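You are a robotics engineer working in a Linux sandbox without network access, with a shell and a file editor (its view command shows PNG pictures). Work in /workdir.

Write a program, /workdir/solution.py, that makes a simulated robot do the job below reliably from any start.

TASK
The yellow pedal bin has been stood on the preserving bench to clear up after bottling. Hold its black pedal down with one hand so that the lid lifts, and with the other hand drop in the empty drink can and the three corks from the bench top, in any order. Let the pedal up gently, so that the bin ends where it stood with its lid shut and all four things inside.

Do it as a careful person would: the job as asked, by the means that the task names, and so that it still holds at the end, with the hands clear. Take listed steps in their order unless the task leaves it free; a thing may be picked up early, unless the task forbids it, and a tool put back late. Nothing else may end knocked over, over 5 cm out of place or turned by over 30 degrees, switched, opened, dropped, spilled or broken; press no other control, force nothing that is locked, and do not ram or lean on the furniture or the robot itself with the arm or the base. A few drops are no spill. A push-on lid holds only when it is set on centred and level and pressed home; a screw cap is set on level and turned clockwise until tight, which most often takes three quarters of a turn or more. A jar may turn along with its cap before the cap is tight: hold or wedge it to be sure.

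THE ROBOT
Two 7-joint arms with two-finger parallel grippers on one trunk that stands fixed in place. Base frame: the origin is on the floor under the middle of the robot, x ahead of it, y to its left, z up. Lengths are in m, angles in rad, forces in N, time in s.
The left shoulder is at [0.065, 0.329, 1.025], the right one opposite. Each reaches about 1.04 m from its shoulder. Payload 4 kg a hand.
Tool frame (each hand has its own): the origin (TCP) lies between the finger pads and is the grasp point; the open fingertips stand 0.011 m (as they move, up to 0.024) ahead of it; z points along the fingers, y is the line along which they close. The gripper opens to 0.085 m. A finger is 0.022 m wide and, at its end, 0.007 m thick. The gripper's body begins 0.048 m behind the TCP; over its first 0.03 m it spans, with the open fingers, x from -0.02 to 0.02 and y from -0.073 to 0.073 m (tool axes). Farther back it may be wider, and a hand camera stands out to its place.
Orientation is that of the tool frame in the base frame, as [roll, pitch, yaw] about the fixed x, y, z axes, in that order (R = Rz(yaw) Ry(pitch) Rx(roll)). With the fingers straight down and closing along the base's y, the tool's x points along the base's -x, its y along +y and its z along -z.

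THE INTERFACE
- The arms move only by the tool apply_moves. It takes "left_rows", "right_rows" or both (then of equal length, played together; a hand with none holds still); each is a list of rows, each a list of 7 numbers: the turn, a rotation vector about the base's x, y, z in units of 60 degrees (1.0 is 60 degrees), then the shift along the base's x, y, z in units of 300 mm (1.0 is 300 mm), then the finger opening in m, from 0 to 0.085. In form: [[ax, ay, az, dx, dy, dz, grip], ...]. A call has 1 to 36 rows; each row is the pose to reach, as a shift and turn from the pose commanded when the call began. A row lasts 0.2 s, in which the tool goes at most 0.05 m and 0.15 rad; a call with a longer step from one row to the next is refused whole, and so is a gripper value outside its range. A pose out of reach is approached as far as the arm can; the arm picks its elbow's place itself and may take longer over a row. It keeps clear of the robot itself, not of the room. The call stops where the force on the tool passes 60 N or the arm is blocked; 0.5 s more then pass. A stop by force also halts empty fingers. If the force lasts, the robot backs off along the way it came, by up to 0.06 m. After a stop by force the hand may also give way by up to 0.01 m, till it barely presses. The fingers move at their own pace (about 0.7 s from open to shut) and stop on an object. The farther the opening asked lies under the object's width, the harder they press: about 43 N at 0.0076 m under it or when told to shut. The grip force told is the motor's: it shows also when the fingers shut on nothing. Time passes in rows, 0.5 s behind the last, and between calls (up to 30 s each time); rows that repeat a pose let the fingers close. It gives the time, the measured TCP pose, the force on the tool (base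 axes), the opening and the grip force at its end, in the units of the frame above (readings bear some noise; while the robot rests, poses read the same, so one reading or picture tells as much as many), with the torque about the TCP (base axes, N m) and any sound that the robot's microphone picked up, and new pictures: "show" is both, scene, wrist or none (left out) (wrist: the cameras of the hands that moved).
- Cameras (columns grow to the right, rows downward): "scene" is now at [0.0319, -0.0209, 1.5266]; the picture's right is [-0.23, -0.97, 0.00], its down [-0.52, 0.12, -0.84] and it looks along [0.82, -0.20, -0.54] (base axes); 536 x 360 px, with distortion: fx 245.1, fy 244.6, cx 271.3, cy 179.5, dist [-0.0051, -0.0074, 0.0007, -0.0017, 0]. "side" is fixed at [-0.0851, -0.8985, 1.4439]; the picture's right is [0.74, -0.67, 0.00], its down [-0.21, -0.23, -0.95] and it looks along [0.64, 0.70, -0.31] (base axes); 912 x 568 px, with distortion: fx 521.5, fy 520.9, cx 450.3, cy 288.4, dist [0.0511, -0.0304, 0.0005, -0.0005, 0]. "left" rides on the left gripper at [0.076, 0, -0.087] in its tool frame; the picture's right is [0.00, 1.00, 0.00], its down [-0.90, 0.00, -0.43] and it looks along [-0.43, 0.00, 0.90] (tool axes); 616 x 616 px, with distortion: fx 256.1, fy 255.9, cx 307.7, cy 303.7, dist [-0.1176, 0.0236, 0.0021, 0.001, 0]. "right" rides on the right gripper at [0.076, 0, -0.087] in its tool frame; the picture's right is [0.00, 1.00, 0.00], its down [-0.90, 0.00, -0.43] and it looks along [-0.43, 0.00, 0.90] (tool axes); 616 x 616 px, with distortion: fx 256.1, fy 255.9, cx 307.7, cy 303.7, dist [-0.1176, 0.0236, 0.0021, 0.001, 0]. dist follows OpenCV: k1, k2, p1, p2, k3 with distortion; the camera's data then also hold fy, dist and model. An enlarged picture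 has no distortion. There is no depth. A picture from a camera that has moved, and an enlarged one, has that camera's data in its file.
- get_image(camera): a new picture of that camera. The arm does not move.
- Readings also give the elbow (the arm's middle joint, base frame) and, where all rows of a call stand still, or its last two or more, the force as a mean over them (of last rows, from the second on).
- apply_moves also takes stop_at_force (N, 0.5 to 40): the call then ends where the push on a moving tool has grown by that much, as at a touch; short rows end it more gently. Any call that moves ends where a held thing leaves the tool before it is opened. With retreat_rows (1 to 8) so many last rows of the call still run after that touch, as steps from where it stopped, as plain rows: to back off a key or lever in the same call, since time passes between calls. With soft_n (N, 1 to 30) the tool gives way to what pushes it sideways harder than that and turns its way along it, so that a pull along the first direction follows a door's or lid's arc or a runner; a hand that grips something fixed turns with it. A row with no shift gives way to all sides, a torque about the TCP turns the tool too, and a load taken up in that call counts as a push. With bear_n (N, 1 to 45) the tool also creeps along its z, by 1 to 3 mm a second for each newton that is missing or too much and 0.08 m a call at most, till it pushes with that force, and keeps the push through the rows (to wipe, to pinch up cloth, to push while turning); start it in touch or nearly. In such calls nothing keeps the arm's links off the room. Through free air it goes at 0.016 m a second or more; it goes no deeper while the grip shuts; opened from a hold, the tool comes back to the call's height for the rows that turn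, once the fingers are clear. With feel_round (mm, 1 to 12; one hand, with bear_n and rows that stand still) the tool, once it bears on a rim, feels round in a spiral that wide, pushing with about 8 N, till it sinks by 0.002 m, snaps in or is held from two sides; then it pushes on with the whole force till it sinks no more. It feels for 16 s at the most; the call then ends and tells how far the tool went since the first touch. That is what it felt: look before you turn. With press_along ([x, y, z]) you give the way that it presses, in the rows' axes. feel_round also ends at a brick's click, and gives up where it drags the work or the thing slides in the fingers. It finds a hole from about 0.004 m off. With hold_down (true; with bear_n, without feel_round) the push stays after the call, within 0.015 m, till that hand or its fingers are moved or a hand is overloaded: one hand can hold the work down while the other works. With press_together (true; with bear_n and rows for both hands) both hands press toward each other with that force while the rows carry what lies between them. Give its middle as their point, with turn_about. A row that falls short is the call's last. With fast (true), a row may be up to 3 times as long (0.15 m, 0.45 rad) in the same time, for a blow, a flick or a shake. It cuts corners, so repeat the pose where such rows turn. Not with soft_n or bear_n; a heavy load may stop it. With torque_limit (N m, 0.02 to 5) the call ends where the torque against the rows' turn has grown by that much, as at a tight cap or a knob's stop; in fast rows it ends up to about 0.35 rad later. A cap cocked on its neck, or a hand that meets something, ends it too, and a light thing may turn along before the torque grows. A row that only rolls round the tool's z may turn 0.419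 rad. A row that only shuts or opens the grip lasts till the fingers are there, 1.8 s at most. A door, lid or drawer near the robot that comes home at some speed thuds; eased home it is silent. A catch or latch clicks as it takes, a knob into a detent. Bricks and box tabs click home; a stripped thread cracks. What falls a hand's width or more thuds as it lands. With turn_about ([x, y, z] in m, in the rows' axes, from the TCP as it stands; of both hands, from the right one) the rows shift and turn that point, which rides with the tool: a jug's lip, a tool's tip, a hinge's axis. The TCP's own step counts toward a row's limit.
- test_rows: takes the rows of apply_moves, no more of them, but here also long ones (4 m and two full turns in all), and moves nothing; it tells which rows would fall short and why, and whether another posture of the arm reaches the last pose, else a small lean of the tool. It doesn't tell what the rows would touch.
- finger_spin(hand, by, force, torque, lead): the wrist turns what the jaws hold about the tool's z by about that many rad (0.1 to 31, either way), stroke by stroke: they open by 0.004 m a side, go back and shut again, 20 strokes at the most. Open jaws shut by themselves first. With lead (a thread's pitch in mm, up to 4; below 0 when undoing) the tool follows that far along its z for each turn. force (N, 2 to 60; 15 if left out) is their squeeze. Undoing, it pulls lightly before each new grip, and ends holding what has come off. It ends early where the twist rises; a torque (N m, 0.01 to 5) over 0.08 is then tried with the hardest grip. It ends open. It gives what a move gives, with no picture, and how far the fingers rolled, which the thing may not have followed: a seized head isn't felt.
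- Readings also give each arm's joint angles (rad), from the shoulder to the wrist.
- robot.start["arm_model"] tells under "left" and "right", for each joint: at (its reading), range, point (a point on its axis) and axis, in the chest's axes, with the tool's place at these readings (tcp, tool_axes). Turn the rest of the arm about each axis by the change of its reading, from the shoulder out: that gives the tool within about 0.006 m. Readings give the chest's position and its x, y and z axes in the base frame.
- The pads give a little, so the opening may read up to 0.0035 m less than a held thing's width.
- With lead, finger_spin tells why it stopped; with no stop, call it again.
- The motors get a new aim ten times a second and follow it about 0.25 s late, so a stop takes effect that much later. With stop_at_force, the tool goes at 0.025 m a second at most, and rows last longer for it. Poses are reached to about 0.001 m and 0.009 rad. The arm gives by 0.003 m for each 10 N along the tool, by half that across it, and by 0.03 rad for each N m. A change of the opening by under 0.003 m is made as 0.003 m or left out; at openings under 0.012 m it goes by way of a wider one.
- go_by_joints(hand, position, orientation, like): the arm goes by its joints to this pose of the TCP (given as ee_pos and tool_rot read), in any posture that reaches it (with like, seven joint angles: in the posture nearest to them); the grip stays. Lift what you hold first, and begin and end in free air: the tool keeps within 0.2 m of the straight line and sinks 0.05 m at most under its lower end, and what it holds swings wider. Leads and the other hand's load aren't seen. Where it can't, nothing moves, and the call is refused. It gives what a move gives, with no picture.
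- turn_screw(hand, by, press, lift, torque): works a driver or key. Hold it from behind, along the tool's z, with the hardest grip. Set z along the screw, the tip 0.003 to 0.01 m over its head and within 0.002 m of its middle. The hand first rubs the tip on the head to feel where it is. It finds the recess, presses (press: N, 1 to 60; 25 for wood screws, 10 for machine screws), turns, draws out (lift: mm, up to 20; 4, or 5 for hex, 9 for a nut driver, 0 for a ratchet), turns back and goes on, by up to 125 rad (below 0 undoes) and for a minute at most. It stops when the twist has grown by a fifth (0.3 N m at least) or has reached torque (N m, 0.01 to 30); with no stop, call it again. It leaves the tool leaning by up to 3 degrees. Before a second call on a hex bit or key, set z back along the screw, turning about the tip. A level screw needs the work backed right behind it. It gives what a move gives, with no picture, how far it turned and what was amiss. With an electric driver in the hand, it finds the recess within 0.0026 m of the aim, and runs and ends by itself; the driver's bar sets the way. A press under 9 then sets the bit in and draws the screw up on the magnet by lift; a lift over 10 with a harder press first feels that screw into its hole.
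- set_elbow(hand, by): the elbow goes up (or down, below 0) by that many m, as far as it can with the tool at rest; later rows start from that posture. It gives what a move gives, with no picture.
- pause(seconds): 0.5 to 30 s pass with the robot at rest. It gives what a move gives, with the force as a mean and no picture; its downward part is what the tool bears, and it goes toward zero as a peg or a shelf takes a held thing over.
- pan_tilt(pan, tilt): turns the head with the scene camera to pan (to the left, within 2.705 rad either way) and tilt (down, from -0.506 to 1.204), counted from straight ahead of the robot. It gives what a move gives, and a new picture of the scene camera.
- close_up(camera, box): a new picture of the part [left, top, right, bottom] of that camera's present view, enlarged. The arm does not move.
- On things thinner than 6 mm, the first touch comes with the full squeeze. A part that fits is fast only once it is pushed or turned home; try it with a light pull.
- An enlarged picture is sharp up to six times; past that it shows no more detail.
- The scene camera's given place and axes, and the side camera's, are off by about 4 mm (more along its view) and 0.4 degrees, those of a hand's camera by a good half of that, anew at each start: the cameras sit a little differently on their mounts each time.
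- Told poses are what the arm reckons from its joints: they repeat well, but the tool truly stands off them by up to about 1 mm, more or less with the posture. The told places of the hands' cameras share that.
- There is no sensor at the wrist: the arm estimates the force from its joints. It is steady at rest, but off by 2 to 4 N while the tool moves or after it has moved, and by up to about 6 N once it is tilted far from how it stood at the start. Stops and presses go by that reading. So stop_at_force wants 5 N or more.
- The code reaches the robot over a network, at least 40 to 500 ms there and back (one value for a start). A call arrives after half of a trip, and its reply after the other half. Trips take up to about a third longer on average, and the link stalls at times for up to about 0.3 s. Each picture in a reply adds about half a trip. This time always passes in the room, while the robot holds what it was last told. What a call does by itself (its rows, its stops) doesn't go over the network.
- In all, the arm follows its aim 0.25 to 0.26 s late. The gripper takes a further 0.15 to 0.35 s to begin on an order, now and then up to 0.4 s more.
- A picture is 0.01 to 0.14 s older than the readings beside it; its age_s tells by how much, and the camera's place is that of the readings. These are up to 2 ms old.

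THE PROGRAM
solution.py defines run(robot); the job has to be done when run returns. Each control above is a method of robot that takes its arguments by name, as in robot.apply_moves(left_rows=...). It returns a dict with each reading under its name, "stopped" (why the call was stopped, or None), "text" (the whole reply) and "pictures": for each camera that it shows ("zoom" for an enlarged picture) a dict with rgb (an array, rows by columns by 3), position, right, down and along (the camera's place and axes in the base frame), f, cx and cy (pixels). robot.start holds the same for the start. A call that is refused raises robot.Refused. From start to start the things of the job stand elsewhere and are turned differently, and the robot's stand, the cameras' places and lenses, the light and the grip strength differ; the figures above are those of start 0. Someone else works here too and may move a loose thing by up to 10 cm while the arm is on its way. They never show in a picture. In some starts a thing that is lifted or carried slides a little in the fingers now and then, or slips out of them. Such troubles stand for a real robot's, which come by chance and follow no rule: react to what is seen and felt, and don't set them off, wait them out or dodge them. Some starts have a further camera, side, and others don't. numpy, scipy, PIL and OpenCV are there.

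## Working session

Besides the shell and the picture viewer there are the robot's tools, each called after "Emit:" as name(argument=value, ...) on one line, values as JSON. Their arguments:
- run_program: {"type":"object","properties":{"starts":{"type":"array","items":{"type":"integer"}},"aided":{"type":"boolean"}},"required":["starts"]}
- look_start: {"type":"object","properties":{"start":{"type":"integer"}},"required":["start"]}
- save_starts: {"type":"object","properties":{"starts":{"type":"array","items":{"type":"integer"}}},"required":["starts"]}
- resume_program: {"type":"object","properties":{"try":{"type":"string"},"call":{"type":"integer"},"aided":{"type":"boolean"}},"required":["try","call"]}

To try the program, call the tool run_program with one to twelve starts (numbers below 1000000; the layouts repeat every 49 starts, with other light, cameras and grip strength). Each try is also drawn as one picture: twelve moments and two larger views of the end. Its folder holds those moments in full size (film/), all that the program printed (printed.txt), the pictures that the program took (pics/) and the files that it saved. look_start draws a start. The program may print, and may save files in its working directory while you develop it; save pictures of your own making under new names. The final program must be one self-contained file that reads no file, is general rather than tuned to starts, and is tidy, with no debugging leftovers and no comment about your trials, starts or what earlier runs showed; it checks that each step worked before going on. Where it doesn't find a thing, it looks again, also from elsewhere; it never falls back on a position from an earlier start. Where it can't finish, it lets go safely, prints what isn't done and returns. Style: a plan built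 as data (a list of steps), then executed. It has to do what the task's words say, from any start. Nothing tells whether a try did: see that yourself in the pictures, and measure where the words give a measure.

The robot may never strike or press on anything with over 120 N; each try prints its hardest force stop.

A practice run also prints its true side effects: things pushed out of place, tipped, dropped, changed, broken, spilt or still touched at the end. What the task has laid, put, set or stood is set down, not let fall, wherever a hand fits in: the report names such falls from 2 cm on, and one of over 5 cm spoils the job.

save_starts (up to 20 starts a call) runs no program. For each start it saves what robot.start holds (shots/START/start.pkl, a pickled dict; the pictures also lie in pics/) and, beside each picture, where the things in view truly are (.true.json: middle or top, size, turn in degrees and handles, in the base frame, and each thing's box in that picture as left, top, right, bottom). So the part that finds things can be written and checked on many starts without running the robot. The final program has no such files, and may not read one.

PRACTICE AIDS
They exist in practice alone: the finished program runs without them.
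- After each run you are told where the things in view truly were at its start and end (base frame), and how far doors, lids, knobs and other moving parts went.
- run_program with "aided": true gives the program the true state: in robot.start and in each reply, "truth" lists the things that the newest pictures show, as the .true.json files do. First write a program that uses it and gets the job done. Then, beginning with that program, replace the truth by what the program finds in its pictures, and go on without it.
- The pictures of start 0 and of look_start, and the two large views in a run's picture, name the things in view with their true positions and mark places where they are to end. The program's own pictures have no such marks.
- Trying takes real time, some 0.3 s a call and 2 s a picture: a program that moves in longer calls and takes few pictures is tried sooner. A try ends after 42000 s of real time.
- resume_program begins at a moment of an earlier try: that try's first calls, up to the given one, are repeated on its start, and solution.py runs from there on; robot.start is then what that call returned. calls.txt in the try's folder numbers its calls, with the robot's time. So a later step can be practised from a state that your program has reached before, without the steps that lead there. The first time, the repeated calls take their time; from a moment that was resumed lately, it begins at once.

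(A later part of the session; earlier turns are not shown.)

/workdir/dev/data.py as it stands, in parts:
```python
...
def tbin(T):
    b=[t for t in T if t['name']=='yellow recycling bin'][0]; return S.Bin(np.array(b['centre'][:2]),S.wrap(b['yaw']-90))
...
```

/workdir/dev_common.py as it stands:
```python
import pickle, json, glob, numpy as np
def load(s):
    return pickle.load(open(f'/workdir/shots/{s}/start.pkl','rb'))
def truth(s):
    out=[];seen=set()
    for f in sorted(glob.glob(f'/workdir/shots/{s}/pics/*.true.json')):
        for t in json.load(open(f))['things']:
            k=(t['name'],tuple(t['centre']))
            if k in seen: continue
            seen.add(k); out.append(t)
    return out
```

View /workdir/view/a.png

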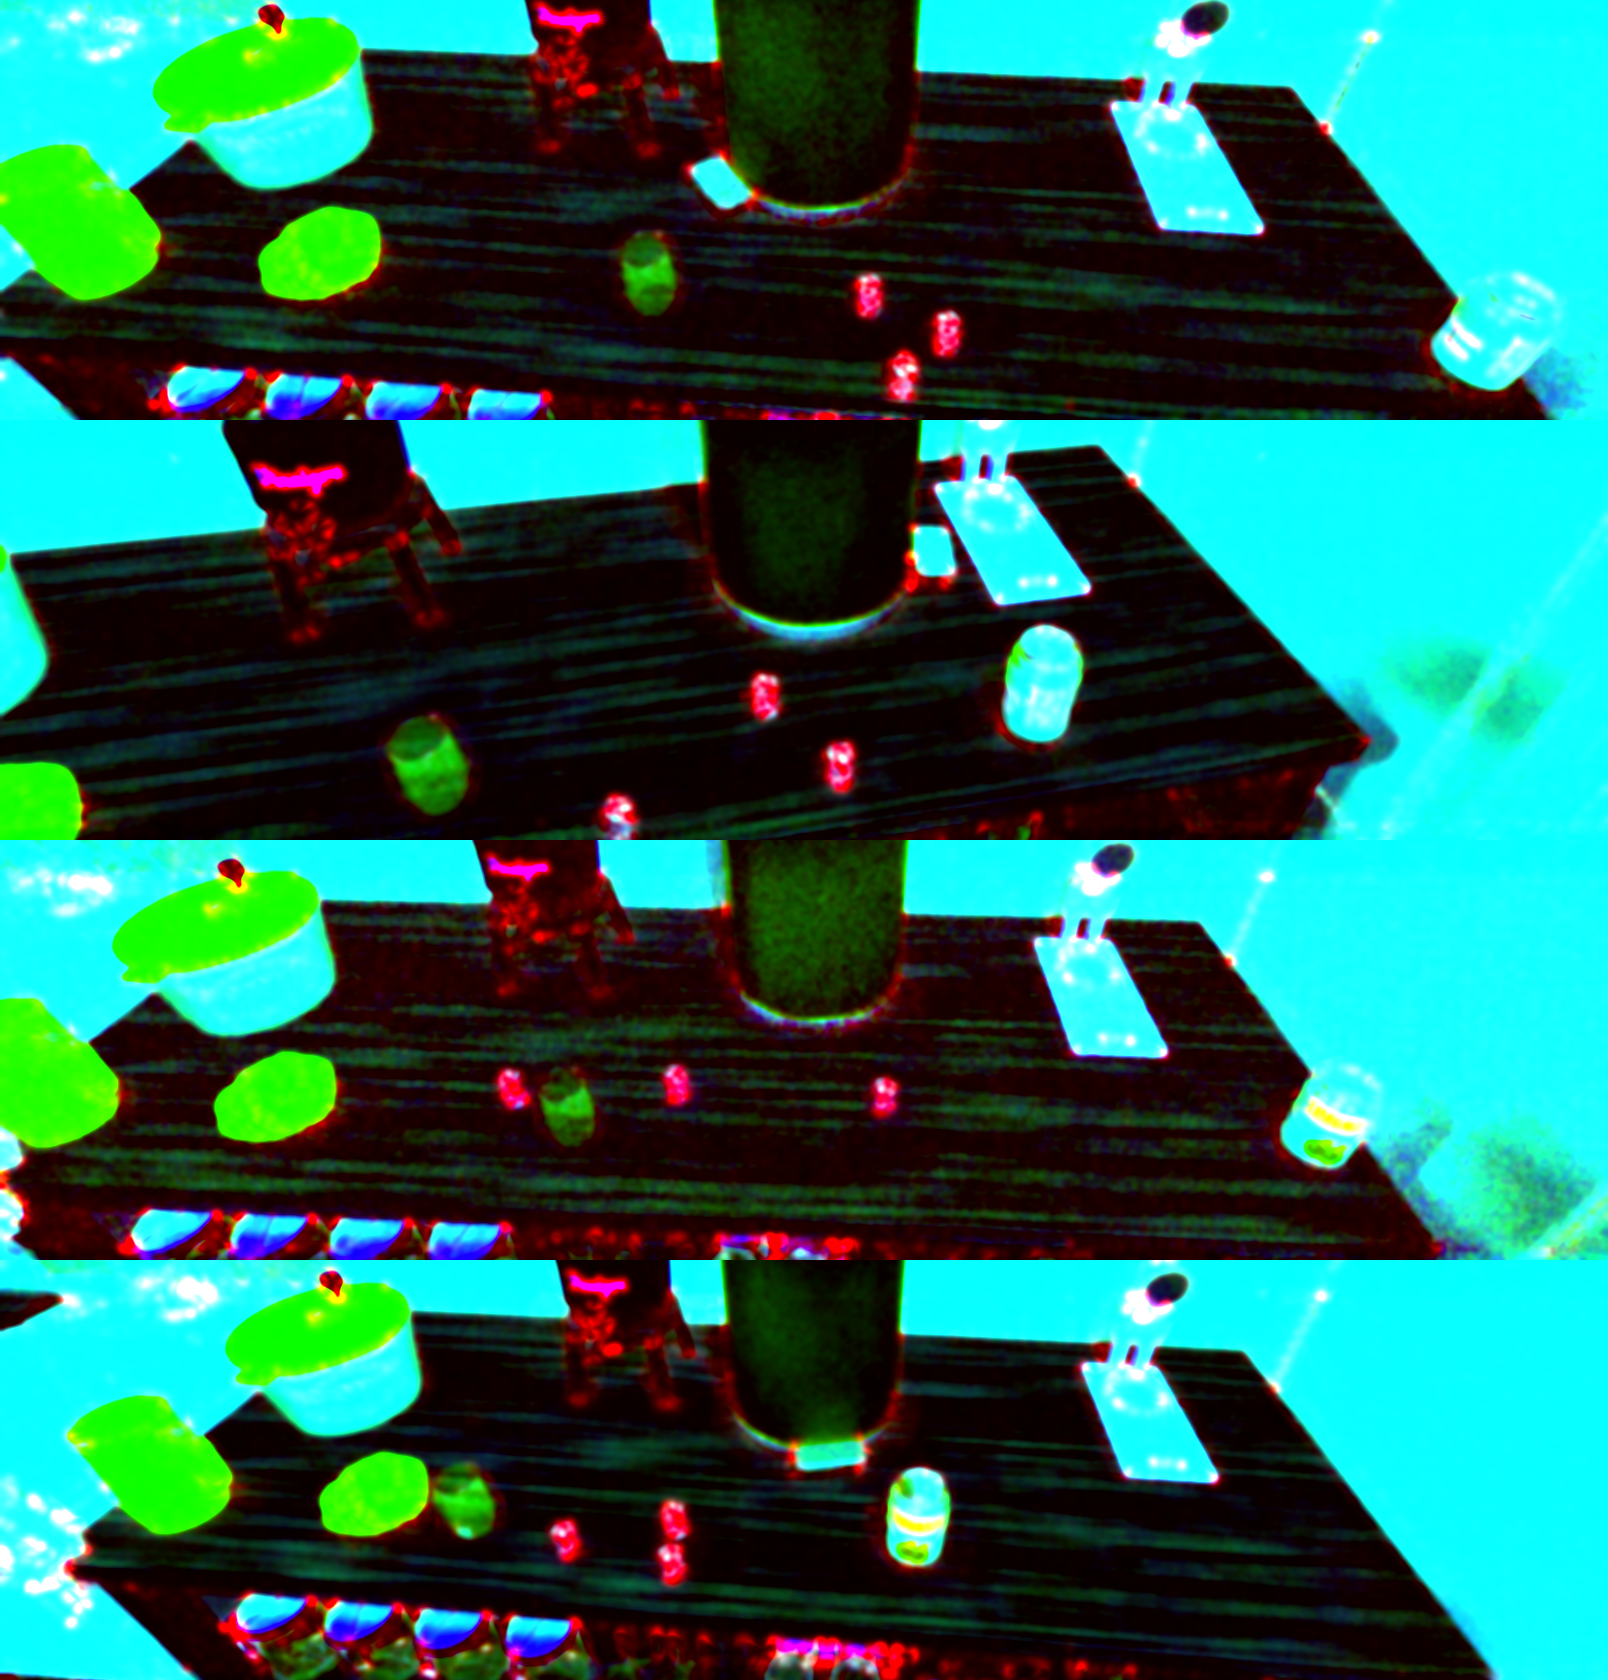

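```bash
cd /workdir/dev; cat > t_dbg.py <<'E'
from data import *
from collections import defaultdict
near=defaultdict(list); names=defaultdict(list)
for s in range(49):
    T=truth(s); things=[t for t in T if t['name'] in('cork','empty lemonade can')]
    for t in T:
        names[t['name']].append(t)
        d=min(np.hypot(*(np.array(t['centre'][:2])-c['centre'][:2])) for c in things if c is not t)
        near[t['name']].append((round(d,3),s))
for k,v in near.items(): print(k,len(v),sorted(v)[:6],{a:b for a,b in names[k][0].items() if a in('centre','size','top')})
for s in range(49):
    T=truth(s); b=tbin(T); g=lambda n:[np.round(t['centre'][:2],2).tolist() for t in T if t['name']==n]
    print(s,b.xy.round(2),round(b.yaw),'can',g('empty lemonade can'),'corks',g('cork'),'cru',g('vinegar cruet'),'let',g('lettuce'))
E
python3 t_dbg.py
```

```text
empty lemonade can 49 [(np.float64(0.101), 4), (np.float64(0.127), 41), (np.float64(0.147), 33), (np.float64(0.152), 22), (np.float64(0.159), 36), (np.float64(0.199), 10)] {'centre': [0.532, -0.604, 0.917], 'size': [0.066, 0.066, 0.115]}
yellow recycling bin 49 [(np.float64(0.16), 22), (np.float64(0.178), 6), (np.float64(0.198), 19), (np.float64(0.205), 15), (np.float64(0.208), 44), (np.float64(0.21), 41)] {'centre': [0.809, 0.07, 1.032], 'size': [0.25, 0.25, 0.345]}
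cork 147 [(np.float64(0.048), 26), (np.float64(0.048), 26), (np.float64(0.051), 39), (np.float64(0.051), 39), (np.float64(0.061), 25), (np.float64(0.061), 25)] {'centre': [0.562, -0.006, 0.881], 'size': [0.024, 0.024, 0.042]}
vinegar cruet 48 [(np.float64(0.065), 46), (np.float64(0.071), 4), (np.float64(0.072), 27), (np.float64(0.072), 42), (np.float64(0.075), 3), (np.float64(0.075), 10)] {'centre': [0.55, 0.231, 0.902], 'size': [0.064, 0.061, 0.085]}
lettuce 45 [(np.float64(0.092), 36), (np.float64(0.132), 6), (np.float64(0.139), 35), (np.float64(0.145), 37), (np.float64(0.148), 4), (np.float64(0.185), 27)] {'centre': [0.55, 0.6, 0.906], 'size': [0.114, 0.113, 0.092]}
vinegar crock tap 33 [(np.float64(0.129), 36), (np.float64(0.135), 17), (np.float64(0.137), 40), (np.float64(0.141), 18), (np.float64(0.143), 15), (np.float64(0.145), 19)] {'centre': [0.765, 0.38, 1.043]}
yellow recycling bin pedal 7 [(np.float64(0.099), 15), (np.float64(0.103), 10), (np.float64(0.156), 1), (np.float64(0.169), 22), (np.float64(0.17), 19), (np.float64(0.236), 2)] {'centre': [0.711, 0.184, 0.899]}
tall fridge-freezer fridge door 2 [(np.float64(0.435), 0), (np.float64(0.463), 9)] {'centre': [0.401, -1.019, 1.262]}
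yellow recycling bin lid 4 [(np.float64(0.179), 6), (np.float64(0.204), 15), (np.float64(0.263), 1), (np.float64(0.324), 17)] {'centre': [0.536, 0.411, 1.223]}
0 [0.81 0.07] 131 can [[0.53, -0.6]] corks [[0.56, -0.01], [0.52, -0.09], [0.46, -0.04]] cru [[0.55, 0.23]] let [[0.55, 0.6]]
1 [0.54 0.41] 61 can [[0.57, 0.12]] corks [[0.25, 0.44], [0.19, 0.46], [0.52, 0.67]] cru [] let []
2 [ 0.82 -0.11] -165 can [[0.5, -0.31]] corks [[0.49, 0.25], [0.54, 0.21], [0.82, 0.18]] cru [[0.55, 0.41]] let [[0.55, 0.6]]
3 [0.87 0.11] 62 can [[0.59, -0.32]] corks [[0.49, 0.2], [0.59, 0.3], [0.64, 0.14]] cru [[0.55, 0.37]] let []
4 [0.86 0.16] -10 can [[0.55, -0.09]] corks [[0.61, 0.35], [0.59, 0.51], [0.53, 0.01]] cru [[0.55, 0.38]] let [[0.55, 0.65]]
5 [ 0.81 -0.15] -101 can [[0.53, -0.33]] corks [[0.5, -0.12], [0.6, -0.06], [0.48, 0.08]] cru [[0.55, 0.25]] let [[0.55, 0.6]]
6 [0.73 0.18] -4 can [[0.61, -0.2]] corks [[0.56, 0.33], [0.54, 0.53], [0.55, 0.21]] cru [[0.57, 0.41]] let [[0.6, 0.65]]
7 [0.9  0.05] -70 can [[0.55, -0.56]] corks [[0.52, -0.18], [0.49, 0.16], [0.68, 0.14]] cru [[0.55, 0.24]] let [[0.55, 0.6]]
8 [0.89 0.  ] 115 can [[0.54, -0.58]] corks [[0.51, -0.02], [0.52, 0.29], [0.6, 0.08]] cru [[0.6, 0.23]] let [[0.6, 0.55]]
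9 [0.86 0.04] 25 can [[0.56, -0.54]] corks [[0.62, 0.2], [0.6, 0.4], [0.61, -0.05]] cru [[0.55, 0.31]] let [[0.55, 0.65]]
10 [ 0.82 -0.09] -158 can [[0.65, -0.32]] corks [[0.58, -0.14], [0.61, 0.31], [0.52, 0.2]] cru [[0.6, 0.23]] let [[0.6, 0.65]]
11 [0.91 0.08] -139 can [[0.59, -0.23]] corks [[0.6, 0.24], [0.47, 0.19], [0.64, 0.02]] cru [[0.62, 0.36]] let [[0.55, 0.6]]
12 [0.83 0.08] -166 can [[0.56, -0.06]] corks [[0.56, 0.23], [0.5, 0.22], [0.52, 0.35]] cru [[0.55, 0.48]] let [[0.55, 0.6]]
13 [ 0.85 -0.13] -84 can [[0.59, -0.43]] corks [[0.57, -0.11], [0.62, 0.13], [0.64, 0.0]] cru [[0.6, 0.28]] let [[0.6, 0.55]]
14 [0.88 0.05] -64 can [[0.5, -0.2]] corks [[0.59, 0.31], [0.5, 0.44], [0.59, 0.17]] cru [[0.55, 0.52]] let [[0.55, 0.65]]
15 [0.69 0.08] 160 can [[0.53, -0.23]] corks [[0.48, 0.05], [0.55, 0.33], [0.63, 0.33]] cru [[0.55, 0.48]] let [[0.55, 0.6]]
16 [ 0.91 -0.11] 94 can [[0.54, -0.5]] corks [[0.6, -0.09], [0.48, 0.15], [0.75, 0.21]] cru [[0.55, 0.25]] let [[0.55, 0.6]]
17 [ 0.7  -0.09] 77 can [[0.54, -0.48]] corks [[0.55, 0.23], [0.48, 0.15], [0.74, 0.25]] cru [[0.55, 0.3]] let [[0.55, 0.6]]
18 [ 0.82 -0.01] 66 can [[0.5, -0.3]] corks [[0.6, -0.09], [0.47, 0.1], [0.65, 0.35]] cru [[0.55, 0.31]] let [[0.55, 0.65]]
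19 [ 0.7  -0.01] -88 can [[0.56, -0.24]] corks [[0.6, 0.3], [0.6, 0.16], [0.85, 0.26]] cru [[0.55, 0.42]] let [[0.55, 0.6]]
20 [ 0.87 -0.06] 98 can [[0.65, -0.3]] corks [[0.66, 0.26], [0.58, 0.16], [0.51, 0.27]] cru [[0.6, 0.43]] let [[0.6, 0.6]]
21 [ 0.88 -0.03] -167 can [[0.54, -0.4]] corks [[0.66, -0.13], [0.64, 0.07], [0.7, 0.16]] cru [[0.6, 0.17]] let [[0.6, 0.6]]
22 [0.8  0.51] -135 can [[0.58, 0.22]] corks [[0.52, 0.36], [0.34, 0.44], [0.66, 0.6]] cru [[0.28, 0.57]] let []
23 [ 0.92 -0.13] 161 can [[0.51, -0.46]] corks [[0.48, -0.05], [0.51, 0.12], [0.63, 0.08]] cru [[0.55, 0.21]] let [[0.55, 0.6]]
24 [ 0.82 -0.11] 96 can [[0.51, -0.28]] corks [[0.52, 0.25], [0.47, 0.19], [0.63, 0.07]] cru [[0.6, 0.36]] let [[0.55, 0.6]]
25 [0.87 0.02] -151 can [[0.51, -0.16]] corks [[0.58, 0.25], [0.5, 0.15], [0.56, 0.15]] cru [[0.64, 0.41]] let [[0.55, 0.65]]
26 [ 0.85 -0.03] -98 can [[0.53, -0.37]] corks [[0.55, 0.31], [0.5, 0.3], [0.51, 0.4]] cru [[0.55, 0.47]] let [[0.55, 0.65]]
27 [0.88 0.  ] 51 can [[0.6, -0.3]] corks [[0.58, 0.23], [0.48, 0.43], [0.61, 0.13]] cru [[0.55, 0.45]] let [[0.55, 0.6]]
28 [0.82 0.02] 97 can [[0.57, -0.13]] corks [[0.54, 0.38], [0.6, 0.3], [0.61, 0.11]] cru [[0.6, 0.46]] let [[0.6, 0.6]]
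29 [ 0.93 -0.06] 125 can [[0.65, -0.2]] corks [[0.66, 0.38], [0.53, 0.38], [0.65, 0.2]] cru [[0.6, 0.52]] let [[0.6, 0.65]]
30 [ 0.92 -0.17] -131 can [[0.6, -0.47]] corks [[0.54, -0.04], [0.64, -0.14], [0.75, 0.11]] cru [[0.6, 0.18]] let [[0.6, 0.6]]
31 [ 0.92 -0.05] 141 can [[0.55, -0.24]] corks [[0.58, 0.15], [0.47, 0.24], [0.55, 0.35]] cru [[0.64, 0.41]] let [[0.55, 0.65]]
32 [ 0.84 -0.13] -124 can [[0.65, -0.55]] corks [[0.53, -0.08], [0.61, 0.38], [0.62, 0.02]] cru [[0.6, 0.3]] let [[0.6, 0.6]]
33 [ 0.92 -0.2 ] 30 can [[0.62, -0.36]] corks [[0.66, -0.22], [0.55, -0.02], [0.7, 0.02]] cru [[0.6, 0.12]] let [[0.6, 0.55]]
34 [ 0.84 -0.1 ] -62 can [[0.55, -0.54]] corks [[0.52, 0.08], [0.5, 0.01], [0.64, -0.02]] cru [[0.55, 0.22]] let [[0.55, 0.65]]
35 [ 0.9  -0.07] 111 can [[0.5, -0.29]] corks [[0.59, 0.21], [0.46, 0.49], [0.77, 0.12]] cru [[0.55, 0.41]] let [[0.55, 0.6]]
36 [ 0.94 -0.19] -89 can [[0.55, -0.12]] corks [[0.61, 0.02], [0.57, 0.46], [0.77, 0.21]] cru [[0.6, 0.39]] let [[0.6, 0.55]]
37 [ 0.73 -0.1 ] 69 can [[0.54, -0.44]] corks [[0.48, -0.1], [0.49, 0.47], [0.48, 0.24]] cru [[0.52, 0.36]] let [[0.55, 0.6]]
38 [0.88 0.01] 145 can [[0.56, -0.48]] corks [[0.53, 0.06], [0.56, -0.17], [0.63, 0.05]] cru [[0.55, 0.18]] let [[0.55, 0.6]]
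39 [ 0.9  -0.17] 138 can [[0.53, -0.39]] corks [[0.54, 0.31], [0.54, 0.26], [0.82, 0.17]] cru [[0.63, 0.36]] let [[0.55, 0.6]]
40 [ 0.92 -0.09] -101 can [[0.54, -0.28]] corks [[0.47, 0.29], [0.56, 0.22], [0.71, 0.26]] cru [[0.55, 0.46]] let [[0.55, 0.6]]
41 [0.89 0.05] 136 can [[0.59, -0.08]] corks [[0.53, 0.03], [0.56, 0.21], [0.68, 0.01]] cru [[0.61, 0.36]] let [[0.55, 0.6]]
42 [ 0.92 -0.08] -56 can [[0.48, -0.36]] corks [[0.51, 0.09], [0.59, 0.15], [0.48, 0.01]] cru [[0.55, 0.21]] let [[0.55, 0.6]]
43 [ 0.94 -0.14] -69 can [[0.54, -0.39]] corks [[0.54, -0.03], [0.59, 0.12], [0.8, 0.1]] cru [[0.6, 0.2]] let [[0.6, 0.6]]
44 [0.85 0.04] -85 can [[0.48, -0.26]] corks [[0.51, 0.36], [0.51, 0.09], [0.72, 0.2]] cru [[0.61, 0.41]] let [[0.55, 0.65]]
45 [ 0.7  -0.01] 2 can [[0.51, -0.29]] corks [[0.49, 0.28], [0.52, 0.23], [0.62, 0.32]] cru [[0.49, 0.46]] let []
46 [0.95 0.04] 168 can [[0.61, -0.17]] corks [[0.54, 0.04], [0.66, 0.28], [0.54, 0.12]] cru [[0.6, 0.27]] let [[0.6, 0.6]]
47 [ 0.89 -0.1 ] -46 can [[0.61, -0.25]] corks [[0.58, 0.06], [0.5, 0.23], [0.58, 0.26]] cru [[0.51, 0.41]] let [[0.55, 0.65]]
48 [ 0.85 -0.05] -99 can [[0.58, -0.52]] corks [[0.48, 0.04], [0.61, 0.06], [0.8, 0.22]] cru [[0.55, 0.21]] let [[0.55, 0.6]]
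```

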